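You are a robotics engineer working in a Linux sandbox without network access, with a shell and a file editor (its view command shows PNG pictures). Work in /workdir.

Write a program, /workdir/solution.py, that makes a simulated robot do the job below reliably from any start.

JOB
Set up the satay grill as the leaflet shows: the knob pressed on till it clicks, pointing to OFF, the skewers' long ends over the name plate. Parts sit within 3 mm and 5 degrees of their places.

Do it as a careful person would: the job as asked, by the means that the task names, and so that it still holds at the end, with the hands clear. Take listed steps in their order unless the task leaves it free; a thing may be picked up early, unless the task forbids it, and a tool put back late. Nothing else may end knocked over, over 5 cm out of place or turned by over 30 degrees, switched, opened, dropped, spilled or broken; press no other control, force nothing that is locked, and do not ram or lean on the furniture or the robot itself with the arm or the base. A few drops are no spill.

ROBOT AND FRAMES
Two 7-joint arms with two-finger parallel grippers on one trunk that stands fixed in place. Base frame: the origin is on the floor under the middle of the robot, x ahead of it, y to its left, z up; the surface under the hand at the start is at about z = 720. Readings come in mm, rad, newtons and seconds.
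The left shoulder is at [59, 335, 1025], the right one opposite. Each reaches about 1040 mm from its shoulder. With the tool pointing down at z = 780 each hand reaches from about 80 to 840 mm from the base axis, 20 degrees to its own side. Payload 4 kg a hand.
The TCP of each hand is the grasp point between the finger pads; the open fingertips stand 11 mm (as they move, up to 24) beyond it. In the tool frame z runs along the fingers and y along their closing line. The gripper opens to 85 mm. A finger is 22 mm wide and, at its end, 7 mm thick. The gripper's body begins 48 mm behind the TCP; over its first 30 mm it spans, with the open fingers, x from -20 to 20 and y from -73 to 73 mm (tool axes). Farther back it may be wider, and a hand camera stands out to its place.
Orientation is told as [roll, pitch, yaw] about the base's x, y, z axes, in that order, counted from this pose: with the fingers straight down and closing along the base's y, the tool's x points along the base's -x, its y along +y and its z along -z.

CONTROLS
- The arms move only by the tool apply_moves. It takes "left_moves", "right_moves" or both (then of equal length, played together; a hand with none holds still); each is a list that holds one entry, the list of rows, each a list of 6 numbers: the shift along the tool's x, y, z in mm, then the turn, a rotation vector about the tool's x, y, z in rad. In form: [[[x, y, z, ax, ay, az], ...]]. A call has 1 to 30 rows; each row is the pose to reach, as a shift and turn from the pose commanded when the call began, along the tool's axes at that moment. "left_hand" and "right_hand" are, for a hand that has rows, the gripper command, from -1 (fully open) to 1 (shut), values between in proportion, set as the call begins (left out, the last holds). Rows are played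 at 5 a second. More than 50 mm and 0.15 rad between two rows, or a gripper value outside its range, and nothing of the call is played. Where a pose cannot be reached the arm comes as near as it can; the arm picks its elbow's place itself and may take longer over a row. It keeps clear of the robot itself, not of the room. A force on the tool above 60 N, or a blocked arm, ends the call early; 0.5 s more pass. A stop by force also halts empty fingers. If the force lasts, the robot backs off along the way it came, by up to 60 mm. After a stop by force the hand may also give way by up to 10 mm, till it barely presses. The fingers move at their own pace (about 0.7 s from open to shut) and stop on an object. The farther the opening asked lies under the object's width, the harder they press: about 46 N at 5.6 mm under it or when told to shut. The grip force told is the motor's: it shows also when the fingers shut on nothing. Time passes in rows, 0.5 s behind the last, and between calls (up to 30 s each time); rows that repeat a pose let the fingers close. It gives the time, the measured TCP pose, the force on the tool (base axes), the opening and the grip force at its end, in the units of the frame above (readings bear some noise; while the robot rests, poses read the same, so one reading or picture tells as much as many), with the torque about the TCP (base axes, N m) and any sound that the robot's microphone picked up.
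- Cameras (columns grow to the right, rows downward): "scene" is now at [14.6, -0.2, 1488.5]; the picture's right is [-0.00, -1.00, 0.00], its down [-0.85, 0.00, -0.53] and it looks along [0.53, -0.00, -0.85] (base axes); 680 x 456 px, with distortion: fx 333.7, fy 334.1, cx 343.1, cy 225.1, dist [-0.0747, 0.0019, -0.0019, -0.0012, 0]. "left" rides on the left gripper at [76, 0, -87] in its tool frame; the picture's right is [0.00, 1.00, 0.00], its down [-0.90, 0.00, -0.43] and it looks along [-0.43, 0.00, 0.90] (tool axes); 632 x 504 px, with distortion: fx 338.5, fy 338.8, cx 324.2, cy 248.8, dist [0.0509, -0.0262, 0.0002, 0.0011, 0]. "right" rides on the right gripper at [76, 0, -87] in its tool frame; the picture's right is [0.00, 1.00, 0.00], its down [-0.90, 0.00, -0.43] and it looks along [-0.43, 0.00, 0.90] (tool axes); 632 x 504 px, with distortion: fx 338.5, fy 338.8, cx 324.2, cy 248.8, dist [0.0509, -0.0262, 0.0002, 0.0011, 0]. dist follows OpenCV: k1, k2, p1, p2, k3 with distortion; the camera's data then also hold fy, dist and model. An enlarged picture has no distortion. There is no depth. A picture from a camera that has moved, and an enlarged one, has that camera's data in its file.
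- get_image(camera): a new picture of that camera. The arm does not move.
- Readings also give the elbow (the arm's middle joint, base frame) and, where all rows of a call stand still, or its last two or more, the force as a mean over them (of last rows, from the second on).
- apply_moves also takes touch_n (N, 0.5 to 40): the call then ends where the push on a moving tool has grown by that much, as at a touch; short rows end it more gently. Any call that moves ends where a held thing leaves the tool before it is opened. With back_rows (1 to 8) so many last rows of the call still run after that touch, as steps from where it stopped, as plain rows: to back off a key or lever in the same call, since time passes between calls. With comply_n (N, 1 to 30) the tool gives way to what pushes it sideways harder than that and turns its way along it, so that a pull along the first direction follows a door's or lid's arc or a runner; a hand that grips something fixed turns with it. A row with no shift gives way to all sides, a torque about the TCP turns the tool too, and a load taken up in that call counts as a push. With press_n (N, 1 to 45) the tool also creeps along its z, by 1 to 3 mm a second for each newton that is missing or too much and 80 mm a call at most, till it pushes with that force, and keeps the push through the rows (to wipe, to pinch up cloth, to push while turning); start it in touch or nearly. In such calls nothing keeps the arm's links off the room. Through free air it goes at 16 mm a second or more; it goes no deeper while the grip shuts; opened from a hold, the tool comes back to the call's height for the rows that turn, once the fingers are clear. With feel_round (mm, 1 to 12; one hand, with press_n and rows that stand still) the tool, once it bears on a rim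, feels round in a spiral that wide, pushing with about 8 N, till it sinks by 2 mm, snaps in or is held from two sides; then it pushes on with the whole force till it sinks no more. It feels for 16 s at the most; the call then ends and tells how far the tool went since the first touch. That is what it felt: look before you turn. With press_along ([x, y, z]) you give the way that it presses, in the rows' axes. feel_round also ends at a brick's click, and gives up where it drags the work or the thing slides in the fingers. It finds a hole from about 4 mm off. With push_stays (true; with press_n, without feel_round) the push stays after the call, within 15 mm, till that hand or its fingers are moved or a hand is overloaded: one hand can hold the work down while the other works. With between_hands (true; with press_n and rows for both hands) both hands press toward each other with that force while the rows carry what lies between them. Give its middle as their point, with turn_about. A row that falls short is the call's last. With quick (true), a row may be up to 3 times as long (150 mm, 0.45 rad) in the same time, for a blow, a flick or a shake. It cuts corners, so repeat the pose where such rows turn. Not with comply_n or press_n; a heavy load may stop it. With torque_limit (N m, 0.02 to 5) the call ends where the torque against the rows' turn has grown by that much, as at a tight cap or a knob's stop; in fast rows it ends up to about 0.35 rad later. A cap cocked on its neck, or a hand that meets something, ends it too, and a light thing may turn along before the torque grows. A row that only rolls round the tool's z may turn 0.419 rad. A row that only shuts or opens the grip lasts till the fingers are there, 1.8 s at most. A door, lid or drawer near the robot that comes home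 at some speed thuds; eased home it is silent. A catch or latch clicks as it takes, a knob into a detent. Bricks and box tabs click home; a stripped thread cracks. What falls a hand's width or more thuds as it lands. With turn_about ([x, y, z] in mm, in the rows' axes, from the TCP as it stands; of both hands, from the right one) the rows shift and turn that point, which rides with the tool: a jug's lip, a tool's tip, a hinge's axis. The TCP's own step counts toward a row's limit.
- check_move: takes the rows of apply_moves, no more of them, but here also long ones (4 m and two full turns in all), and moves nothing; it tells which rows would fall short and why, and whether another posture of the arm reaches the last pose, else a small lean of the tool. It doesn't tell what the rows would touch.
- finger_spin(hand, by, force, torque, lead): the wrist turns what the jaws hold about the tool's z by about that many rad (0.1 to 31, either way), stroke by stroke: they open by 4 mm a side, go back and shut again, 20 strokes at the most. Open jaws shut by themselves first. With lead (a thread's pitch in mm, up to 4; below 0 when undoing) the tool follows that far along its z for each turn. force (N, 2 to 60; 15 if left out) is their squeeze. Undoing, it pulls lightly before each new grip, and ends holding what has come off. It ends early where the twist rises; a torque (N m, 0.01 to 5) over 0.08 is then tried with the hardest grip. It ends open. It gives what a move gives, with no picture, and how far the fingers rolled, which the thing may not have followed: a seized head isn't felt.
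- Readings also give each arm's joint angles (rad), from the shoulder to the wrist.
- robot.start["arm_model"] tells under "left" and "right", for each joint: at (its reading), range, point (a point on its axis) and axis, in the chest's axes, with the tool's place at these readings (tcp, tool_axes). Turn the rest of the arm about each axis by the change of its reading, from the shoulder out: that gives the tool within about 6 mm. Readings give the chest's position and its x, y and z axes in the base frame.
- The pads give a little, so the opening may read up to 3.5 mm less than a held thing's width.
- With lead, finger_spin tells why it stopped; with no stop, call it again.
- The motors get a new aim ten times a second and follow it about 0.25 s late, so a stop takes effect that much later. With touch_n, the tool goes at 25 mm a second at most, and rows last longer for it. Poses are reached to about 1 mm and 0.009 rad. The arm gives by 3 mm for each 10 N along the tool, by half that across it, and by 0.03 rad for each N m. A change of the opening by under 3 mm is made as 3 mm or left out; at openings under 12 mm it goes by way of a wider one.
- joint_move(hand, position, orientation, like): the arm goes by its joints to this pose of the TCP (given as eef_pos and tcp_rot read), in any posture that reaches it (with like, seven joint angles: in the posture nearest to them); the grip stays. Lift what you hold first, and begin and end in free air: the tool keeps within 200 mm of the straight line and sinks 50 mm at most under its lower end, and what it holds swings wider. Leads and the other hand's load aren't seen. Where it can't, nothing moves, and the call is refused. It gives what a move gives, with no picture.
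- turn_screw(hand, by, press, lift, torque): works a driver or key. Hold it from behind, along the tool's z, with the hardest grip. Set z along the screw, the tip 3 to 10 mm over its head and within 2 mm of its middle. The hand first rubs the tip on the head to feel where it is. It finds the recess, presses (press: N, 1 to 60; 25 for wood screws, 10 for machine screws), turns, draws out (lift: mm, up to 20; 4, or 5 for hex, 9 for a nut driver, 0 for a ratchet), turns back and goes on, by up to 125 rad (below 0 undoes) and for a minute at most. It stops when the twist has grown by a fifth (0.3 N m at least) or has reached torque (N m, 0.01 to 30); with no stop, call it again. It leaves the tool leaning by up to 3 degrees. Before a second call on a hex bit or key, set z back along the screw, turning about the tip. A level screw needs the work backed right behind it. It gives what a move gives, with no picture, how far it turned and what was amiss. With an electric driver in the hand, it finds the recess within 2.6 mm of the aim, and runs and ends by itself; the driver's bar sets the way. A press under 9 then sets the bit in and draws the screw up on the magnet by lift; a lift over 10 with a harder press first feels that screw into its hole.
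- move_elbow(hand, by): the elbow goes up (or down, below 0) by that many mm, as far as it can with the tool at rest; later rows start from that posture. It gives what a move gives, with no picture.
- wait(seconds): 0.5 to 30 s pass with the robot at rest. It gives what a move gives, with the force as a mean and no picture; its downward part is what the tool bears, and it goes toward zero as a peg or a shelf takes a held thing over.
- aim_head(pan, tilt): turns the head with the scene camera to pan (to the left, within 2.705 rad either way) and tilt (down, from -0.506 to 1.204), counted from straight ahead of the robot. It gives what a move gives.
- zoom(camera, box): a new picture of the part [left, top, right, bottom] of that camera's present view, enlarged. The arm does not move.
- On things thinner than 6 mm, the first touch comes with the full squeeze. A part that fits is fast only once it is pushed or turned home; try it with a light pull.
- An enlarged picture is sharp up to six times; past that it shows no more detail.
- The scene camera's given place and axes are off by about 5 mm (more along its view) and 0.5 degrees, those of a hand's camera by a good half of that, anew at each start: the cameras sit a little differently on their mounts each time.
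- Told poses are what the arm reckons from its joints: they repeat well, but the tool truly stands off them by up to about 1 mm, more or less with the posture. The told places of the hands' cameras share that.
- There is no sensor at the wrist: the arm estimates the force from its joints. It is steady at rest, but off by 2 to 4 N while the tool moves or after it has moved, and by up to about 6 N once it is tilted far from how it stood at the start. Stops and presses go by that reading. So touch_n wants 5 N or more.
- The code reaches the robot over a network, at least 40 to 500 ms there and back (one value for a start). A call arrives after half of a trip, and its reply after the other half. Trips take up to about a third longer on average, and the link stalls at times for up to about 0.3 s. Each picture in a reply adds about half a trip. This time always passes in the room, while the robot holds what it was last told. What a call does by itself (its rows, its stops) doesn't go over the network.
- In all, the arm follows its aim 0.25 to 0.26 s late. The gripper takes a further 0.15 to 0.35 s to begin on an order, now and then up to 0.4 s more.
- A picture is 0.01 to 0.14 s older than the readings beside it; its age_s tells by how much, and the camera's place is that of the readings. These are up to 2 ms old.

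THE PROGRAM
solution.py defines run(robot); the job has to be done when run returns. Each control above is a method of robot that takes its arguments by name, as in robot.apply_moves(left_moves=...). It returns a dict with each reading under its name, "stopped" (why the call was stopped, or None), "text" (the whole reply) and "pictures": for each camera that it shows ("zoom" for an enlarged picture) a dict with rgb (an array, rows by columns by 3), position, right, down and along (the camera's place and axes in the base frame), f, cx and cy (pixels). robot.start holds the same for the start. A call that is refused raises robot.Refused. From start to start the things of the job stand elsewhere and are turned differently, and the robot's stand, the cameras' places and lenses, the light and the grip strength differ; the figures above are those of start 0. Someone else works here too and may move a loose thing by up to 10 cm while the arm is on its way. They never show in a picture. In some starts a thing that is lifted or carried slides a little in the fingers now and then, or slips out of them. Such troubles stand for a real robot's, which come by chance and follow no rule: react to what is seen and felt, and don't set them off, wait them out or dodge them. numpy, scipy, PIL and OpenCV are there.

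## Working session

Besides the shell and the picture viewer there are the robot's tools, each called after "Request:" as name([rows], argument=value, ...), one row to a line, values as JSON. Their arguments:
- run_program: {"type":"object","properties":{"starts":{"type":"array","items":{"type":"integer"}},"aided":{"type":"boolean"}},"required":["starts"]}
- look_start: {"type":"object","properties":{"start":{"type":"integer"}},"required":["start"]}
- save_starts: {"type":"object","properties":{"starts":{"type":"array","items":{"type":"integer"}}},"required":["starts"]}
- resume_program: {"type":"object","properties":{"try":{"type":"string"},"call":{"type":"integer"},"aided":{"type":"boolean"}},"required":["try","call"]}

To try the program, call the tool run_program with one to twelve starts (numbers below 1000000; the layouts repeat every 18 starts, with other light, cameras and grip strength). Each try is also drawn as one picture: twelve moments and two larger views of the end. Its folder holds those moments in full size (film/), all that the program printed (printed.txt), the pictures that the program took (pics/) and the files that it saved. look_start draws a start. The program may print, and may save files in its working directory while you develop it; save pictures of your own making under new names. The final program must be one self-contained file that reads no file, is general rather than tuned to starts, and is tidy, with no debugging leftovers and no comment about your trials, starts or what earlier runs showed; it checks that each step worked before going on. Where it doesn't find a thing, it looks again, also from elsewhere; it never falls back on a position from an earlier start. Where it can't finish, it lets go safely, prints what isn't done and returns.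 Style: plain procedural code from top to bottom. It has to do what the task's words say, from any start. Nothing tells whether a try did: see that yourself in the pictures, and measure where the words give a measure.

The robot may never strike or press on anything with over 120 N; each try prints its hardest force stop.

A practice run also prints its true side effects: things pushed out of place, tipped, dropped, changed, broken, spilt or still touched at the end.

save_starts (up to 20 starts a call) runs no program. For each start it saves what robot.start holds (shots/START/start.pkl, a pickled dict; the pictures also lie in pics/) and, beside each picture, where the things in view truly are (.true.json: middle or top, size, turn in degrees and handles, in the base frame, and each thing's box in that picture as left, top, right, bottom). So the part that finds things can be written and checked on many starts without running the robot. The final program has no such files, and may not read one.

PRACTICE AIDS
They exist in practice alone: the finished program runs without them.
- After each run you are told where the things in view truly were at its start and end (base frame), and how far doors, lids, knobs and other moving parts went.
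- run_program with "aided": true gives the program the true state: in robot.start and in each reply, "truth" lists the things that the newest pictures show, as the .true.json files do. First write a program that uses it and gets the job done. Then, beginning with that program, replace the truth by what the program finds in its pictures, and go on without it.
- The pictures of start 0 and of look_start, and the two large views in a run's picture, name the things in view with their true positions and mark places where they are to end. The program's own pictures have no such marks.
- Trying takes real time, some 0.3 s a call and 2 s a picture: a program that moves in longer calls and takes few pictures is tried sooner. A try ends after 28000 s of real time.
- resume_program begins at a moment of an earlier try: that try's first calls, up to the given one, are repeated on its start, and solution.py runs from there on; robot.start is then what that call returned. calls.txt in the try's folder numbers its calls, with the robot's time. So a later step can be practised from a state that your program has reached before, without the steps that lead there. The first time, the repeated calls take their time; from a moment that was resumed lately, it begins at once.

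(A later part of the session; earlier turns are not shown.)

```bash
cd /workdir; cat dev/p5_motion.py dev/p6_calib.py dev/p7_plan.py
```

```text
# ---------------------------------------------------------------- moving the arms

WORLD = {}
DOWN = np.diag([-1.0, 1, -1])
CAMERA_PLACE = np.array([76.0, 0, -87])
CAMERA_AXIS = unit([-0.43, 0, 0.90])
OPEN = 85
MOTOR_STEP = np.r_[1, 1, 1, np.radians([0.5, 0.5, 0.5])]


def ask(control, **arguments):
    reply = getattr(WORLD['robot'], control)(**arguments)
    WORLD['readings'].update(reply)
    return reply


def reading(hand, name):
    return np.array(WORLD['readings'][f'{hand}_{name}'], float)


def tool_pose(hand):
    return frame(reading(hand, 'eef_pos'), Rotation.from_euler('xyz', reading(hand, 'tcp_rot')).as_matrix() @ DOWN)


def gripper(opening):
    return hand_shape(int(round(float(opening))))


def measure_arms(start):
    """Each arm's joints and shoulder, the distance from TCP to wrist, and how near and far the wrist gets from the shoulder."""
    chest = frame(start['chest position'], np.transpose(start['chest axes']))
    arms = {}
    for hand, arm in start['arm_model'].items():
        points = carry(chest, [*arm['point'], arm['tcp']])
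        upper, fore, tool = np.linalg.norm(np.diff(points[1::2], axis=0), axis=1)
        arms[hand] = dict(points=points, axes=unit(arm['axis']) @ chest[:3, :3].T, at=np.array(arm['at']), limits=np.transpose(arm['range']),
                          tcp=chest @ frame(arm['tcp'], np.transpose(arm['tool_axes'])), shoulder=np.r_[points[0, :2], points[1, 2]],
                          tool=tool, span=upper + fore, fold=abs(upper + fore * np.exp(1j * arm['range'][3][1])))
    return arms


def wrist_offset(hand, pose):
    arm = WORLD['arms'][hand]
    return carry(pose, (0, 0, -arm['tool'])) - arm['shoulder']


def spare_reach(hand, pose):
    arm, distance = WORLD['arms'][hand], np.linalg.norm(wrist_offset(hand, pose))
    return min(arm['span'] - distance, distance - arm['fold'])


def arm_at(hand, joints):
    """The tool's pose and the elbow's distance from the wall, and how each of them changes (m, rad) with the joints."""
    arm, moved, points, axes = WORLD['arms'][hand], np.eye(4), [], []
    for point, axis, angle in zip(arm['points'], arm['axes'], joints - arm['at']):
        points.append(carry(moved, point))
        axes.append(moved[:3, :3] @ axis)
        spin = cv2.Rodrigues(axis * angle)[0]
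        moved = moved @ frame(point - spin @ point, spin)
    tool = moved @ arm['tcp']
    room = carry(inverse(WORLD['bench']), points[3])[1] - WALL
    room_rates = np.cross(axes, (points[3] - points) / 1000) @ WORLD['bench'][:3, 1] * (np.arange(7) < 3)
    return tool, room, np.c_[np.cross(axes, (tool[:3, 3] - points) / 1000), axes].T, room_rates


def postures(hand, poses, guided):
    """The joint angles along the poses, each with the elbow's room. By itself the arm moves as little as it can;
    guided, it also keeps its forearm untwisted and its elbow off the wall."""
    joints, result = reading(hand, 'joint angles'), []
    for pose in poses:
        for _ in range(3):
            tool, room, rates, room_rates = arm_at(hand, joints)
            weights = np.r_[[1] * 6, [0.02] * 7, 0.012 * guided, 0.005 * guided * max(0, 160 - room)]
            rows = np.r_[rates, np.eye(7), [np.eye(7)[4], room_rates]]
            wanted = np.r_[difference(pose, tool) / np.repeat([1000, 1], 3), [0] * 7, -joints[4], (160 - room) / 1000]
            joints = joints + np.linalg.lstsq(rows * weights[:, None], wanted * weights, rcond=None)[0]
        result.append((joints, room))
    return result


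def awkward(hand, joints, room):
    """Whether the elbow is near the wall, the wrist nearly straight, the forearm twisted or the last joint at its end."""
    return room < 100 or abs(joints[5]) < 0.2 or abs(joints[4]) > 1.1 or abs(joints[6]) > WORLD['arms'][hand]['limits'][1, 6] - 0.1


def coordinates(hand, pose, near=0):
    """A tool pose as place, yaw and lean (rad), and the wrist's twist from the middle of its range."""
    up = -pose[:3, 2]
    lean = unit([-up[1], up[0], 0]) * np.arccos(np.clip(up[2], -1, 1))
    upright = Rotation.from_rotvec(-lean).as_matrix() @ pose[:3, :3] @ DOWN
    x, y = wrist_offset(hand, pose)[:2]
    middle = np.arctan2(y, x) + np.pi
    twist = (np.radians(heading(upright)) - middle - near + np.pi) % (2 * np.pi) - np.pi + near
    return np.r_[pose[:3, 3], middle + twist, lean[:2]], np.degrees(twist)


def aim(hand):
    """The pose last asked of the tool."""
    return WORLD['aims'][hand]


def present_coordinates(hand):
    last_joint = reading(hand, 'joint angles')[6]
    return coordinates(hand, aim(hand), last_joint if hand == 'right' else -last_joint)[0]


def pose_at(point):
    return frame(point[:3], (Rotation.from_rotvec([*point[4:], 0]) * Rotation.from_rotvec([0, 0, point[3]])).as_matrix() @ DOWN)


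def play(hand, poses, opening=None, **options):
    """Run the tool through the poses, one a row; ends early if the robot stops or falls short."""
    if opening is not None:
        options[f'{hand}_hand'] = float(np.clip(1 - 2 * opening / OPEN, -1, 1))
    for first in range(0, len(poses), 30):
        batch = poses[first:first + 30]
        steps = [inverse(aim(hand)) @ pose for pose in batch]
        rows = [np.r_[step[:3, 3], Rotation.from_matrix(step[:3, :3]).as_rotvec()].tolist() for step in steps]
        reply = ask('apply_moves', **{f'{hand}_moves': [rows]}, **options)
        miss = np.abs(difference(batch[-1], tool_pose(hand)) / MOTOR_STEP).max()
        WORLD['aims'][hand] = tool_pose(hand) if reply['stopped'] or miss > 3 else batch[-1]
        if reply['stopped'] or miss > 10:
            break
    return reply


def gliding(hand, points, pace):
    """Rows through the points (see coordinates), easing in and out at each; pace is in mm a row."""
    poses, here = [], present_coordinates(hand)
    for there in points:
        rows = max(np.linalg.norm(there[:3] - here[:3]) / pace, np.linalg.norm(there[3:] - here[3:]) / 0.14)
        count = int(np.ceil(rows)) + 2
        speeds = np.minimum(np.minimum(np.arange(count) + 1, np.arange(count)[::-1] + 0.5) / 2, 1)
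        poses += [pose_at(here + part * (there - here)) for part in np.cumsum(speeds) / speeds.sum()]
        here = there
    return poses + poses[-1:] * 2


def straight(start, end, pace):
    """Rows from one pose to another nearby."""
    step = difference(end, start)
    count = int(np.ceil(np.linalg.norm(step * (1, 1, 1, 150, 150, 150)) / pace + 1e-6))
    return [nudged(start, step * k / count) for k in range(1, count + 1)]


def step_to(hand, pose, pace=12):
    play(hand, straight(aim(hand), pose, pace) + [pose] * 2)


def settle(hand, pose):
    """Step to the pose and take up the whole motor steps by which the tool misses it."""
    step_to(hand, pose)
    for _ in range(2):
        miss = difference(pose, tool_pose(hand)) / MOTOR_STEP
        if np.abs(miss).max() > 0.6:
            WORLD['aims'][hand] = nudged(pose, -np.round(miss) * (np.abs(miss) > 0.6) * MOTOR_STEP)
            step_to(hand, pose)


def creep(hand, poses, pace=3, force=9):
    """Move slowly through the poses, ending at a touch."""
    rows = [row for a, b in zip([aim(hand)] + poses, poses) for row in straight(a, b, pace)]
    return play(hand, rows + rows[-1:] * 2, touch_n=force)


def set_opening(hand, opening):
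    play(hand, [aim(hand)] * 5, opening)
    return reading(hand, 'grip_width')


def obstacles(but=None):
    """Everything that stands on the bench, as shapes with poses."""
    return [(SHAPES['bench'], WORLD['bench'])] + things(but)


def things(but=None):
    parts = [part for part in WORLD['parts'] if part is not but and part['pose'] is not None]
    return [(SHAPES['grill'], WORLD['grill'])] + [(SHAPES[part['kind']], part['pose']) for part in parts]


def route(hand, goal, opening, load=None):
    """The lowest clear way to a tool pose: up, across (turning evenly, late or early) and down."""
    here, there = present_coordinates(hand), coordinates(hand, goal)[0]
    around = obstacles(load)

    def gap_at(point):
        pose = pose_at(point)
        gap = clearance(gripper(opening), pose, around)
        if load:
            gap = min(gap, clearance(SHAPES[load['kind']], pose @ load['held'], around))
        return min(gap, spare_reach(hand, pose) + 12)

    def gap_along(a, b, enough):
        least = 25
        for part in np.linspace(0, 1, 2 + int(np.linalg.norm((b - a) * (1, 1, 1, 130, 200, 200)) / 22)):
            least = min(least, gap_at(a + part * (b - a)))
            if least < enough:
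                break
        return least

    wanted = min(16, gap_at(here) - 1, gap_at(there) - 1)
    if gap_along(here, there, wanted) >= max(wanted, 5):
        return [there]
    middle = carry(WORLD['bench'], (-130, 0, 0))
    best, best_gap = None, -np.inf
    for level in max(here[2], there[2]) + np.array([0, 15, 30, 50, 75, 105, 140]):
        over_here, over_there = np.r_[here[:2], level, here[3:]], np.r_[there[:2], level, there[3:]]
        ends = min(gap_along(here, over_here, -np.inf), gap_along(over_there, there, -np.inf)) - wanted + 16
        late, early = np.r_[(over_here[:3] + over_there[:3]) / 2, here[3:]], np.r_[(over_here[:3] + over_there[:3]) / 2, there[3:]]
        inward = [np.r_[middle[0], late[1], level, point[3:]] for point in (here, there)]
        for between in ([], [late], [early], inward):
            way = [over_here, *between, over_there]
            gap = ends
            for a, b in zip(way, way[1:]):
                gap = min(gap, gap_along(a, b, best_gap))
            if gap > best_gap + 0.5:
                best, best_gap = way + [there], gap
            if best_gap >= 15:
                break
        if best_gap >= 15:
            break
    return [point for point, last in zip(best, [here] + best) if np.abs(point - last).max() > 0.01]


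def guide(hand, poses):
    """Run the tool through the poses by short joint moves, in postures of the program's own choice."""
    poses = poses + poses[-1:] * 8
    last, first = reading(hand, 'joint angles'), 0
    for k, (joints, _) in enumerate(postures(hand, poses, True)):
        if np.linalg.norm(joints - last) > 0.28 or k == len(poses) - 1:
            angles = Rotation.from_matrix(poses[k][:3, :3] @ DOWN).as_euler('xyz')
            try:
                reply = ask('joint_move', hand=hand, position=poses[k][:3, 3].tolist(), orientation=angles.tolist(), like=joints.tolist())
                WORLD['aims'][hand] = tool_pose(hand)
            except WORLD['robot'].Refused:
                reply = play(hand, poses[first:k + 1])
            last, first = joints, k + 1
            if reply['stopped']:
                break
    return reply


def travel(hand, goal, opening=None, load=None, then=()):
    """Bring the tool to a pose through free air, ready to go on through further ones; tells whether it got there."""
    wide = max(reading(hand, 'grip_width'), opening or 0)
    poses = gliding(hand, route(hand, goal, wide, load), 30 if load else 45)
    if any(awkward(hand, *posture) for posture in postures(hand, poses + list(then), False)):
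        if guide(hand, poses)['stopped']:
            return False
        poses = straight(aim(hand), goal, 12) + [goal] * 3
    reply = play(hand, poses, opening)
    miss = difference(goal, tool_pose(hand))
    return not reply['stopped'] and np.linalg.norm(miss[:3]) < 8 and np.linalg.norm(miss[3:]) < 0.06


def look(hand):
    """A picture from the hand's camera, with the hand itself marked as in the way."""
    view = make_view(ask('get_image', camera=hand)['pictures'][hand], WORLD['mounts'][hand])
    view.update(tool=tool_pose(hand), opening=reading(hand, 'grip_width'))
    view['blockers'] = [(gripper(view['opening']), view['tool'])]
    return view


def viewpoint(hand, target, distance, axes):
    """A reachable, clear tool pose near the given orientation from which the camera looks at the target."""
    inward = np.cross((0, 0, 1), WORLD['arms'][hand]['shoulder'] - target)
    best, best_cost = None, np.inf
    for farther in (0, 30, 60, 100):
        for lean in (0, 8, 16, 24, 32, 42):
            leaning = turn(inward, lean) @ axes
            pose = frame(target - leaning @ (CAMERA_PLACE + (distance + farther) * CAMERA_AXIS), leaning)
            cost = farther / 3 + lean + 10 * max(0, 15 - spare_reach(hand, pose))
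            if cost < best_cost:
                cost += 10 * max(0, 16 - clearance(gripper(OPEN), pose, obstacles()))
                if cost < best_cost:
                    best, best_cost = pose, cost
    return best


# ---------------------------------------------------------------- the grill's place and the cameras' mounts

def fit_mount(views, grill):
    """Find the grill in each view by itself; then the camera's mount and the level grill's pose that explain them all."""
    model, sightings = SHAPES['grill'], []
    for view in views:
        pose = align([view], model, grill, (5, 5, 2.5, 0.3, 0.3, 0.7))
        pose = align([view], model, pose, (1.5, 1.5, 1.5, 0.4, 0.4, 0.4))
        if agreement([view], model, pose)[0] > 0.45:
            sightings.append((view['told'], inverse(view['pose']) @ pose))

    def unpack(x):
        return nudged(np.eye(4), x[:6]), nudged(grill, np.r_[x[6:9], 0, 0, x[9]])

    def misfit(x):
        mount, pose = unpack(x)
        misses = [difference(told @ mount @ seen, pose) / np.repeat([0.5, 0.0012], 3) for told, seen in sightings]
        return np.concatenate(misses + [x / np.r_[[2.5] * 3, [0.005] * 3, 20, 20, 3, 0.05]])

    return (*unpack(least_squares(misfit, np.zeros(10), loss='soft_l1', f_scale=2).x), len(sightings))


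def calibrate(hand):
    """Look at the grill from several places and sides, to learn its pose and how the hand's camera sits."""
    side, views = (1 if hand == 'left' else -1), []
    for yaw, pitch, x, y in ((90, 0, 0, 60), (135, 25, 0, 0), (180, 0, -40, 140), (180, 25, -40, -60), (270, 0, 0, 0)):
        axes = WORLD['grill'][:3, :3] @ turn('z', side * yaw) @ turn('y', pitch) @ DOWN
        travel(hand, viewpoint(hand, carry(WORLD['grill'], (x, side * y - 20, 70)), 290, axes), OPEN)
        views.append(look(hand))
    WORLD['mounts'][hand], WORLD['grill'], count = fit_mount(views, WORLD['grill'])
    return views


# ---------------------------------------------------------------- planning grasps

# width: between the pads; floor: the fingertips' lowest level; spots: places along x, with their costs;
# round: any roll about x holds; distance: from which the part is looked at; stations: heights over its seat to check at;
# entry: the way down from the last station, as (shift along the grill's x, height, degrees of roll about the grill's y).
KINDS = dict(
    liner=dict(hand='right', width=12, floor=6, spots={0: 0, 20: 6, -20: 6}, round=False, distance=220,
               stations=(78,), entry=[(0, 20, 0)]),
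    burner=dict(hand='right', width=16, floor=-7, spots={20: 0, 0: 4, 40: 5, -20: 12}, round=True, distance=230,
                stations=(60, 20), entry=[(0, 15, 0)]),
    tent=dict(hand='right', width=6, floor=18.5, spots={0: 0}, round=False, distance=190,
              stations=(42,), entry=[(2, 40, -10), (2, 32, -10), (-0.6, 21, -10), (-0.4, 12, -10), (0, 4, 0)]),
    rail=dict(hand='right', width=10, floor=4, spots={0: 0, 25: 8, -25: 8}, round=False, distance=230,
              stations=(22,), entry=[(0, 16, 0)]),
    knob=dict(hand='right', width=12, floor=14.5, spots={0: 0}, round=False, distance=170,
              stations=(20,), entry=[(0, 15, 0)]),
    skewer=dict(hand='left', width=3.5, floor=-4.5, spots={83: 0, 95: 6}, round=True, distance=210,
                stations=(24,), entry=[(0, 14, 0)]))


def seats():
    """The parts in the leaflet's order, each with its pose in the grill frame."""
    across, back = turn('z', -90), turn('z', 180)
    return ([('liner', frame((0, 0, 20), across)), ('burner', frame((0, 0, 50), across))]
            + [('tent', frame((0, y, 58), across)) for y in (84, 0, -84)]
            + [('rail', frame((x, 0, 85), across)) for x in (62, -62)]
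            + [('knob', frame((-60, -172.2, 80.5)))]
            + [('skewer', frame((0, y, 102), back)) for y in (-95, -57, -19, 19, 57, 95)])


def twins(kind, pose):
    """The poses in which the part looks and fits the same."""
    return [pose, pose @ frame(axes=turn('z', 180))] if kind in ('liner', 'tent', 'rail') else [pose]


def grip_pose(kind, spot, side, lean, roll):
    """The tool's pose in the part's frame: its camera towards side * x, leaning about the closing line, rolled about x."""
    about = KINDS[kind]
    axes = turn('y', lean) @ turn('z', 90 + 90 * side) @ DOWN
    centre = 0 if about['round'] else about['floor'] + 6
    tips = (spot, 0, about['floor'] - centre + 7 * abs(np.sin(np.radians(lean))))
    return frame((0, 0, centre), turn('x', roll)) @ frame(tips, axes) @ frame((0, 0, -fingertip(about['width'])))


def strain(hand, pose, rise):
    """A cost for tool poses near the end of the arm's reach or the wrist's range."""
    spare = min(spare_reach(hand, near) for near in (pose, shifted(pose, (0, 0, rise)), pose @ frame((0, 0, -rise))))
    twist = abs(coordinates(hand, pose)[1])
    return 0.5 * max(0, 30 - spare) + 20 * max(0, 10 - spare) + 0.04 * twist + 0.4 * max(0, twist - 135) + 3 * max(0, twist - 160)


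def crowding(gap):
    return 1.5 * max(0, 5 - gap) + 30 * max(0, 1.5 - gap)


def plan_grasp(part, goal):
    """The best way to take the part so that it can be set down at the goal, or None."""
    kind, about = part['kind'], KINDS[part['kind']]
    hand, around = about['hand'], obstacles(part)
    options = []
    for spot, side, lean, roll in itertools.product(about['spots'], (1, -1), (0, 10, -10, 20, -20, 30, -30), (0, 8, -8, 16, -16, 24, -24)):
        take = part['pose'] @ grip_pose(kind, spot, side, lean, roll)
        grip = grip_pose(kind, spot, side, lean, roll if about['round'] else 0)
        cost = about['spots'][spot] + 0.5 * abs(lean) + (0.3 if about['round'] else 0.8) * abs(roll) + strain(hand, take, 40)
        cost += {'burner': 10, 'knob': 15, 'skewer': 60}.get(kind, 0) * (side != (-1 if kind == 'skewer' else 1))
        for end in twins(kind, goal):
            options.append((cost + strain(hand, end @ grip, about['stations'][0]), take, grip, end))
    best, best_cost = None, 150
    for cost, take, grip, end in sorted(options, key=lambda option: option[0]):
        if cost >= best_cost:
            break
        for margin in (11, 7):
            opening = about['width'] + margin
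            total = cost + (11 - margin) + crowding(min(clearance(gripper(opening), take @ frame((0, 0, -back)), around) for back in (0, 12)))
            if total < best_cost:
                total += crowding(clearance(gripper(about['width'] + 8), end @ grip, around))
            if total < best_cost:
                best, best_cost = dict(take=take, grip=grip, goal=end, opening=opening, cost=total), total
    return best
```

```bash
cd /workdir; cat dev/p8_flow.py dev/x_debug.py dev/x_aided.py; cat dev/base.py dev/s1.py dev/ov.py dev/util.py dev/show.py dev/lg.py
```

```text
# ---------------------------------------------------------------- picking up and setting down

HOVER = 42


def holds(part):
    about = KINDS[part['kind']]
    return abs(reading(about['hand'], 'grip_width') - about['width']) < min(2.5, about['width'] / 2)


def let_go(hand, opening):
    """Open the fingers a little and draw them out along their own line."""
    set_opening(hand, opening)
    creep(hand, [aim(hand) @ frame((0, 0, -HOVER))], 6, 15)


def pick(part, plan):
    """Take the part and lift it, unless it has left its place; tells whether the hand holds it."""
    about, model = KINDS[part['kind']], SHAPES[part['kind']]
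    hand, grip = about['hand'], inverse(part['pose']) @ plan['take']
    set_opening(hand, plan['opening'])
    if not travel(hand, plan['take'] @ frame((0, 0, -HOVER)), plan['opening'], then=[plan['take']]):
        return False
    view = look(hand)
    pose = align([view], model, part['pose'], (1, 1, 0.4, 0.2, 0.2, 0.3), things(part))
    note('hover', part, view, pose)
    if not shows([view], part, pose):
        return False
    take = pose @ grip
    settle(hand, take @ frame((0, 0, -24)))
    creep(hand, [take], 4)
    off = inverse(take) @ tool_pose(hand)
    if off[2, 3] > -3:
        set_opening(hand, 0)
    if off[2, 3] > -3 and holds(part):
        part['pose'], part['held'] = pose, inverse(plan['grip'] @ frame(off[:3, 3] * (1, 0, 1)))
        part['fast'] = bool(creep(hand, [shifted(aim(hand), (0, 0, HOVER))], 5, 12)['stopped'])
        if not part['fast'] and follow_hold(part, look(hand)):
            return True
    let_go(hand, plan['opening'])
    return False


def follow_hold(part, view):
    """Learn from the picture how the part lies in the fingers now; tells whether it is still there."""
    if not holds(part):
        note('LOST', part)
        return False
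    kind, model = part['kind'], SHAPES[part['kind']]
    doubt = (0.3, 0.7, 0.3, 0.1, 0.2, 0.3) if kind == 'skewer' else (3, 0.7, 3, 2 if kind == 'burner' else 0.1, 3, 0.2)
    pose = align([view], model, view['tool'] @ part['held'], doubt, things(part))
    note('held', part, view, pose)
    part['held'] = inverse(view['tool']) @ pose
    return True


def grill_in(view, part, pose):
    """The grill's pose as this view has it, with the part at the given pose."""
    around = things(part)[1:] + [(SHAPES[part['kind']], pose)]
    grill = align([view], SHAPES['grill'], WORLD['grill'], (1.2, 1.2, 0.5, 0.05, 0.05, 0.25), around)
    note('grill', part, view, grill, around)
    return grill


def over_seat(grill, seat, shift, height, roll):
    return grill @ frame(seat[:3, 3] + (shift, 0, height), turn('y', roll) @ seat[:3, :3])


def press_home(hand):
    """Push the knob down its shaft, ever harder, till it is heard to snap on."""
    for force in (20, 32, 45):
        if re.search('snap|click', play(hand, [aim(hand)] * 10, press_n=force, press_along=(-aim(hand)[2, :3]).tolist())['text']):
            return True
    start = aim(hand)
    rows = straight(start, shifted(start, (0, 0, -16)), 2)
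    return bool(re.search('snap|click', play(hand, rows + rows[-1:] * 4 + rows[::-2] + [start])['text']))


def deliver(part, seat):
    """Carry the held part over its seat and lower it in; tells whether it went in."""
    kind, about = part['kind'], KINDS[part['kind']]
    hand, grill = about['hand'], WORLD['grill']
    if not travel(hand, over_seat(grill, seat, 0, about['stations'][0], 0) @ inverse(part['held']), load=part):
        return False
    for attempt in range(4):
        for height in about['stations'][-1 if attempt else 0:]:
            creep(hand, [over_seat(grill, seat, 0, height, 0) @ inverse(part['held'])], 5)
            view = look(hand)
            if not follow_hold(part, view):
                return False
            grill = grill_in(view, part, view['tool'] @ part['held'])
        way = [over_seat(grill, seat, *point) @ inverse(part['held']) for point in about['entry'] + [(0, -0.5, 0)]]
        settle(hand, way[0])
        creep(hand, way[1:])
        rest = (inverse(grill @ seat) @ tool_pose(hand) @ part['held'])[2, 3]
        note('down', part, inverse(grill @ seat) @ tool_pose(hand) @ part['held'])
        if kind == 'knob' and rest < 7:
            part['fast'] = press_home(hand)
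            note('pressed', part, inverse(grill @ seat) @ tool_pose(hand) @ part['held'])
            return True
        if rest < 2.5:
            return holds(part)
        creep(hand, [pose for pose in way[:0:-1] if pose[2, 3] > aim(hand)[2, 3]] + way[:1], 5, 15)
    return False


def put_back(part):
    """Set the held part down where it was taken from."""
    hand = KINDS[part['kind']]['hand']
    place = part['pose'] @ inverse(part['held'])
    if travel(hand, shifted(place, (0, 0, HOVER)), load=part):
        creep(hand, [shifted(place, (0, 0, -1))], 4)


def sits(part, seat, grill, slack=2.2):
    misses = [difference(inverse(end) @ part['pose'], np.eye(4)) for end in twins(part['kind'], grill @ seat)]
    counted = np.array([1, 1, 0.5, 0, 1, 1]) if part['kind'] == 'skewer' else 1
    return any(np.linalg.norm(miss[:3]) < slack and np.linalg.norm(miss[3:]) < np.radians(1.6 * slack) for miss in np.array(misses) * counted)


def fit_part(part, seat):
    """Bring one part to its seat, checking with the camera after each go; tells whether it sits."""
    about = KINDS[part['kind']]
    hand = about['hand']
    for attempt in range(4):
        view = locate(part, seat)
        if view is None:
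            return False
        grill = grill_in(view, part, part['pose']) if sits(part, seat, WORLD['grill'], 6) else WORLD['grill']
        note('located', part, inverse(grill @ seat) @ part['pose'])
        if sits(part, seat, grill) and (part['kind'] != 'knob' or part['fast']):
            return True
        plan = plan_grasp(part, WORLD['grill'] @ seat) if attempt < 3 else None
        note('plan', part, plan)
        if plan is None:
            return False
        if pick(part, plan):
            if deliver(part, inverse(WORLD['grill']) @ plan['goal']):
                part['pose'] = plan['goal']
            elif holds(part):
                put_back(part)
            let_go(hand, about['width'] + 9)
    return False


def park(hand):
    side = 1 if hand == 'left' else -1
    travel(hand, frame((330, 25 + side * 325, 1000), turn('z', side * 90) @ DOWN), OPEN)


def run(robot):
    WORLD.update(robot=robot, readings=dict(robot.start), arms=measure_arms(robot.start), parts=[],
                 mounts=dict(left=np.eye(4), right=np.eye(4)))
    WORLD['aims'] = {hand: tool_pose(hand) for hand in ('left', 'right')}
    WORLD['grill'] = WORLD['bench'] = find_grill()
    park('right')
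    park('left')
    gather()
    calibrate('left')
    note('cal', None, 'left')
    gather_hand('left')
    park('left')
    calibrate('right')
    note('cal', None, 'right')
    WORLD['bench'] = WORLD['grill']
    gather_hand('right')
    survey()
    busy = 'right'
    for kind, seat in seats():
        if KINDS[kind]['hand'] != busy:
            park(busy)
            busy = KINDS[kind]['hand']
        part = min((p for p in WORLD['parts'] if p['kind'] == kind and 'seat' not in p), key=lambda p: p['pose'][0, 3])
        part['seat'] = seat
        if not fit_part(part, seat):
            print('NOT DONE', kind)
    park(busy)

import pickle,time
LOG=[]
import builtins
LOGF=[]
def print(*a,loud=False):
    if not LOGF: LOGF.append(open('log.txt','w'))
    builtins.print(*a,file=LOGF[0],flush=True)
    if loud or (a and isinstance(a[0],str) and re.match('NOT|MOVED|Not|Done|.* LOST|.* SLID',a[0])): builtins.print(*[str(x)[:90] for x in a])
NAMES={'drip liner':'liner','burner tube':'burner','flame tent':'tent','notched rail':'rail','grill knob':'knob','satay skewer':'skewer','grill body':'grill'}
_ask=ask
def ask(control,**a):
    r=_ask(control,**a)
    extra=[l for l in r['text'].split('\n') if not l.startswith(('t:','left_','right_','chest','head pan','left joints','right joints'))]
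    if control=='apply_moves':
        h='left' if 'left_moves' in a else 'right'
        print(f"   [{r['t']:.1f}] {h} n={len(a[h+'_moves'][0])} { {k:(round(v,2) if isinstance(v,float) else v) for k,v in a.items() if not k.endswith('moves')} } pos",r[h+'_eef_pos'],'rot',r[h+'_tcp_rot'],'F',r[h+'_wrist_force'],'w',r[h+'_grip_width'],r[h+'_grasp_force'],'elb',r[h+'_elbow'][1],'q',np.round(r[h+'_joint angles'],2),extra or '')
    elif control=='joint_move': h=a['hand'];print(f"   [{r['t']:.1f}] joint_move",h,np.round(a['position'],1),r[h+'_eef_pos'],'like',np.round(a['like'],2),np.round(r[h+'_joint angles'],2),r[h+'_elbow'],extra)
    elif control not in('get_image','zoom'): print('   ',control,a,extra)
    for l in extra:
        if re.search('leant|blocked|thud',l): print('NOTE',r.get('t'),l)
    if r.get('pictures'):
        for c,p in r['pictures'].items():
            LOG.append(dict(p,cam=a.get('camera',c),st={k:v for k,v in WORLD['readings'].items() if k not in('pictures','text','truth','arm_model')},truth=r.get('truth'),tag='',
              parts=[dict(q) for q in WORLD['parts']],grill=WORLD.get('grill'),mounts=dict(WORLD['mounts'])))
    return r
def truth_pose(t,tiltdir=0):
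    k=NAMES[t['name']];off=dict(liner=(0,0,-9),burner=(-.5,0,3),tent=(0,0,-16),rail=(0,0,-13),knob=(0,0,-14),skewer=(-19.4,0,0),grill=(0,40,-49))[k]
    return frame(t['centre'],turn([np.cos(tiltdir),np.sin(tiltdir),0],0 if k=='skewer' else t['tilt'])@turn('z',t['yaw']+dict(skewer=-90,grill=90,knob=90).get(k,0)))@frame(off)
def truths(kind):
    T=WORLD['readings'].get('truth') or []
    if isinstance(T,dict): T=T['things']
    return [t for t in T if NAMES.get(t['name'])==kind]
def fmt(p): return f"{p[:3,3].round(1)} yaw {heading(p):.2f} tilt {angle_between(p[:3,2],(0,0,1)):.1f}"
def fd(d): return f"{d[:3].round(2)} {np.degrees(d[3:]).round(2)}"
def local(p,o): return difference(inverse(o)@p,np.eye(4))
def near_truth(kind,p):
    c=carry(p,SHAPES[kind]['box'].mean(0));ts=truths(kind)
    if not ts: return 'no truth'
    t=min(ts,key=lambda t:np.linalg.norm(t['centre']-c));return f"est-truth {(c-t['centre']).round(1)} truth {t['centre']} {t['yaw']} {t['tilt']}"
def note(what,part,*a):
    kind=part['kind'] if part else ''
    if LOG and what in('hover','held','grill','located'):
        LOG[-1]['tag']+=f' {kind} {what}';LOG[-1].setdefault('fits',{})[what]=(kind,part['pose'] if what=='located' else a[1],[i for i,p in enumerate(WORLD['parts']) if p is part][0])
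    head=f"{kind} {what} #{len(LOG)-1}"
    if what=='cal': print(head,a[0],fmt(WORLD['grill']),fd(difference(WORLD['mounts'][a[0]],np.eye(4))))
    elif what=='hover': print(head,fd(local(a[1],part['pose'])),np.round(agreement([a[0]],SHAPES[kind],a[1],things(part)),2),near_truth(kind,a[1]))
    elif what=='held':
        d=local(a[1],a[0]['tool']@part['held'])
        if np.linalg.norm(d[:3])>2.5 or np.linalg.norm(d[3:])>.05: print(kind+' SLID',len(LOG)-1,fd(d))
        print(head,fd(local(a[1],a[0]['tool']@part['held'])),np.round(agreement([a[0]],SHAPES[kind],a[1],things(part)),2),near_truth(kind,a[1]))
    elif what=='grill': print(head,fd(local(a[1],WORLD['grill'])),np.round(agreement([a[0]],SHAPES['grill'],a[1],a[2]),2))
    elif what=='located': print('==',head,fd(local(a[0],np.eye(4))),near_truth(kind,part['pose']),'cpu',round(time.process_time()-T0[0],1))
    elif what in('down','pressed'): print(head,fd(local(a[0],np.eye(4))))
    elif what=='plan': print(head,a[0] and (round(a[0]['cost'],1),fd(difference(a[0]['take'],frame(axes=DOWN))),a[0]['opening']))
    else: print(head,*a)
T0=[0]
_run=run
def run(robot):
    np.set_printoptions(suppress=True,linewidth=200);T0[0]=time.process_time()
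    try: _run(robot)
    finally: pickle.dump(LOG,open('log.pkl','wb'))

def find_grill():
    b=truths('burner')[0]['centre'];return frame((b[0]+196+3,b[1]-34.3-2,735))
def survey():
    WORLD['readings']['truth']=WORLD['robot'].start['truth']
    for k in KINDS:
        for t in truths(k): WORLD['parts'].append(dict(kind=k,pose=truth_pose(t)))
    print('parts',len(WORLD['parts']))
def shows(views,part,pose):
    c=carry(pose,SHAPES[part['kind']]['box'].mean(0))
    return any(np.linalg.norm(t['centre']-c)<6 for t in truths(part['kind']))
def locate(part,seat):
    kind=part['kind'];about=KINDS[kind];hand=about['hand'];model=SHAPES[kind]
    for k in range(4):
        plan=plan_grasp(part,WORLD['grill']@seat) if not sits(part,seat,WORLD['grill'],6) else None
        axes=plan['take'][:3,:3] if plan else aim(hand)[:3,:3]
        travel(hand,viewpoint(hand,carry(part['pose'],model['box'].mean(0)),about['distance'],axes),OPEN)
        v=look(hand)
        def free(): return [t for t in truths(kind) if not any(p is not part and np.linalg.norm(p['pose'][:2,3]-truth_pose(t)[:2,3])<12 for p in WORLD['parts'] if p['kind']==kind)]
        ts=free()
        if not ts:
            print('NOT SEEN');park(hand);ask('get_image',camera='scene');ts=free()
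            if not ts: return None
        t=min(ts,key=lambda t:np.linalg.norm(truth_pose(t)[:3,3]-part['pose'][:3,3]))
        moved=np.linalg.norm(truth_pose(t)[:2,3]-part['pose'][:2,3])
        if moved<25: break
        part['pose']=truth_pose(t);print('MOVED',moved,t)
    if t['tilt']>3 and kind!='skewer':
        c=[align([v],model,truth_pose(t,a),(2,2,2,5,5,5),things(part)) for a in np.arange(16)*np.pi/8]
        part['pose']=max(c,key=lambda p:agreement([v],model,p,things(part))[0]);print('TILTED',t,fmt(part['pose']))
    else: part['pose']=align([v],model,truth_pose(t),(3,3,.7,.3,.3,2),things(part))
    return v

def gather():
    p=ask('get_image',camera='scene')['pictures']['scene'];v=make_view(p)
    K=np.array([[p['f'],0,p['cx']],[0,p['f'],p['cy']],[0,0,1]])
    for y,w in((-20,75),(-330,75),(290,75),(-20,200)):
        c=K@carry(inverse(v['told']),carry(WORLD['grill'],(-50,y,20)));c=c[:2]/c[2]
        ask('zoom',camera='scene',box=[int(c[0]-w),int(c[1]-w*.8),int(c[0]+w),int(c[1]+w*.8)])
def gather_hand(hand):
    for yaw,x,y in dict(left=[(180,-70,290),(90,-70,290)],right=[(180,-130,0),(180,-80,-330),(90,-80,-330)])[hand]:
        travel(hand,viewpoint(hand,carry(WORLD['grill'],(x,y,10)),380,turn('z',yaw)@turn('y',20)@DOWN),OPEN);look(hand)
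import numpy as np, pickle
from scipy.spatial.transform import Rotation as Rot
R0=np.diag([-1.,1,-1])
ST={}
LOG=[]
def rz(a): return Rot.from_rotvec([0,0,np.radians(a)]).as_matrix()
def rx(a): return Rot.from_rotvec([np.radians(a),0,0]).as_matrix()
def ry(a): return Rot.from_rotvec([0,np.radians(a),0]).as_matrix()
def note(r):
    ST.update({k:v for k,v in r.items() if k not in('pictures',)})
    return r
def pose(h):
    return np.array(ST[h+'_eef_pos'],float), Rot.from_euler('xyz',ST[h+'_tcp_rot']).as_matrix()@R0
def yaw_of(h):
    y=np.degrees(ST[h+'_tcp_rot'][2])
    return y
def move(robot,h,p,R=None,step=40,grip=None,hold=1,**kw):
    p=np.array(p,float)
    for it in range(4):
        p0,Ra=pose(h)
        Rb=Ra if R is None else R
        d=Ra.T@(p-p0); w=Rot.from_matrix(Ra.T@Rb).as_rotvec()
        n=int(max(1,np.ceil(np.linalg.norm(d)/step),np.ceil(np.linalg.norm(w)/0.14)))
        rows=[[*(d*i/n),*(w*i/n)] for i in range(1,n+1)]
        rows=(rows+[rows[-1]]*hold)[:30]
        a={h+'_moves':[[[float(x) for x in r] for r in rows]]}
        if grip is not None: a[h+'_hand']=float(grip)
        r=note(robot.apply_moves(**a,**kw))
        if n<=30 or r['stopped']: break
    e=pose(h)[0]-p
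    if r['stopped'] or np.linalg.norm(e)>2: print('MOVE',h,p.round(1),'err',e.round(1),r['stopped'],r['text'][:0])
    return r
def gcmd(w): return 1-2*w/85
def snap(robot,cam,box=None,tag=''):
    r=robot.zoom(camera=cam,box=[int(b) for b in box]) if box is not None else robot.get_image(camera=cam)
    p=dict(r['pictures']['zoom' if box is not None else cam]); p['cam']=cam; p['tag']=tag; p['st']={k:v for k,v in ST.items() if k not in('text','arm_model','truth')}
    p['truth']=r.get('truth')
    LOG.append(p); return p
def look_pose(target,dist,yaw,tilt,roll=0):
    "tool pose whose camera looks at target; tilt = lean of the optical axis from vertical"
    R=rz(yaw)@rx(roll)@ry(25.5-tilt)@R0
    al=R@np.array([-0.4305,0,0.9026])
    c=np.array(target)-dist*al
    return c-R@np.array([76,0,-87.]),R
def zbox(cam_pic,P,half):
    d=np.array(P)-cam_pic['position']
    u=cam_pic['f']*(d@cam_pic['right'])/(d@cam_pic['along'])+cam_pic['cx'];v=cam_pic['f']*(d@cam_pic['down'])/(d@cam_pic['along'])+cam_pic['cy']
    return [max(0,u-half),max(0,v-half*.8),min(632,u+half),min(504,v+half*.8)]
def save(): pickle.dump(LOG,open('log.pkl','wb'))
exec(open('/workdir/dev/util.py').read());load('p0_head','p1_solid','p2_shapes','p3_edge','p4_search','p5_motion')
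import glob
np.set_printoptions(suppress=True,linewidth=200,precision=2)
def hv(p,M):
    c=p['cam'];v=make_view(p,M.get(c))
    if c!='scene': v['tool']=toolpose(p['st'],c);v['blockers']=[(gripper(p['st'][c+'_grip_width']),v['tool'])]
    return v
if __name__=='__main__':
    L=pickle.load(open('/workdir/runs/010_start0/log.pkl','rb'));M=L[20]['mounts'];ims=[]
    for i in(0,17,10):
        v=hv(L[i],M)
        for ps in(('steel','black','white'),('red','brass','meat')): ims.append((np.dstack([paint_map(v,p) for p in ps])*255).astype(np.uint8))
        e=edge_map(v,2);ims.append((np.dstack([e*.5+.5,np.linalg.norm(e,axis=-1)])*255*open_area(v,[])[...,None]).astype(np.uint8))
    sheet([cv2.resize(i,None,fx=.75,fy=.75) for i in ims],3)
exec(open('/workdir/dev/util.py').read());load('p0_head','p1_solid','p2_shapes','p3_edge','p5_motion')
L=pickle.load(open('/workdir/runs/'+sys.argv[1]+'/log.pkl','rb'));ims=[]
for i in map(int,sys.argv[4:]):
    p=L[i];c=p['cam'];v=make_view(p,p['mounts'].get(c))
    if c!='scene': v['blockers']=[(gripper(p['st'][c+'_grip_width']),toolpose(p['st'],c))]
    it=[(SHAPES['grill' if w=='grill' else f[0]],f[1]) for w,f in p.get('fits',{}).items()]
    ims.append(draw(v,it,float(sys.argv[3]),text=f"{i} {p['tag']}"))
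sheet(ims,int(sys.argv[2]))
import sys,pickle,json,os,time
from PIL import Image
def load(*names):
    for f in names: exec(open(f'/workdir/dev/{f}.py').read(),globals())
R0=np.diag([-1.,1,-1]) if 'np' in globals() else None
def toolpose(st,cam):
    return frame(st[cam+'_eef_pos'],Rotation.from_euler('xyz',st[cam+'_tcp_rot']).as_matrix()@np.diag([-1.,1,-1]))
def draw(view,items,sc=1.5,hull=False,text=None):
    im=cv2.resize(view['rgb'].astype(np.uint8),None,fx=sc,fy=sc,interpolation=cv2.INTER_CUBIC)
    for m,T in items:
        if hull:
            u,d=project(view,carry(T,m['hull']));U=u[d>0]
        else:
            idx=outline_points(view,m,T,[o for o in items if o[1] is not T])
            if len(idx)==0: continue
            U=project(view,carry(T,m['points'][idx]))[0]
        for u in U:
            u=(u+.5)*sc-.5
            if abs(u).max()<5000: cv2.circle(im,(int(u[0]*16),int(u[1]*16)),10,(0,255,0),-1,cv2.LINE_AA,4)
    if text: cv2.putText(im,text,(3,12),0,.45,(0,255,255),1,cv2.LINE_AA)
    return im
def sheet(ims,cols,out='/workdir/pics/m.png'):
    h=max(i.shape[0] for i in ims);w=max(i.shape[1] for i in ims)
    W=np.zeros((h*((len(ims)+cols-1)//cols),w*cols,3),np.uint8)
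    for k,i in enumerate(ims): W[h*(k//cols):h*(k//cols)+i.shape[0],w*(k%cols):w*(k%cols)+i.shape[1]]=i
    Image.fromarray(W).save(out)
import pickle,sys,numpy as np
from PIL import Image,ImageDraw
L=pickle.load(open(sys.argv[1]+'/log.pkl','rb'))
cols=int(sys.argv[2]);sc=float(sys.argv[3])
if len(sys.argv)==4: print([(i,p['tag']) for i,p in enumerate(L)]);sys.exit()
ims=[]
for i in map(int,sys.argv[4:]):
    im=Image.fromarray(L[i]['rgb']);im=im.resize((int(im.width*sc),int(im.height*sc)),Image.LANCZOS);ImageDraw.Draw(im).text((3,3),f"{i} {L[i]['tag']}",fill=(0,255,255));ims.append(im)
w=max(i.width for i in ims);h=max(i.height for i in ims)
W=Image.new('RGB',(w*cols,h*((len(ims)+cols-1)//cols)))
for k,i in enumerate(ims): W.paste(i,(w*(k%cols),h*(k//cols)))
W.save('/workdir/pics/m.png')
import sys,re
L=open(f'/workdir/runs/{sys.argv[1]}/log.txt').read().split('\n')
a,b=int(sys.argv[2]),int(sys.argv[3]);w=int(sys.argv[4]) if len(sys.argv)>4 else 260
for i in range(a-1,min(b,len(L))):
    l=re.sub(r"'(stops so far|hardest press)[^']*',? ?",'',L[i]);l=re.sub(r' +',' ',l).replace('[ ','[').replace(' ]',']').replace(' []','').replace(', ',' ').replace("'",'').replace('right','R').replace('left','L')
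    print(i+1,l[:w])
```

```bash
cd /workdir; python3 dev/show.py runs/010_start0 3 0.85 0 10 11 17 18 19
```

```text
(no output)
```

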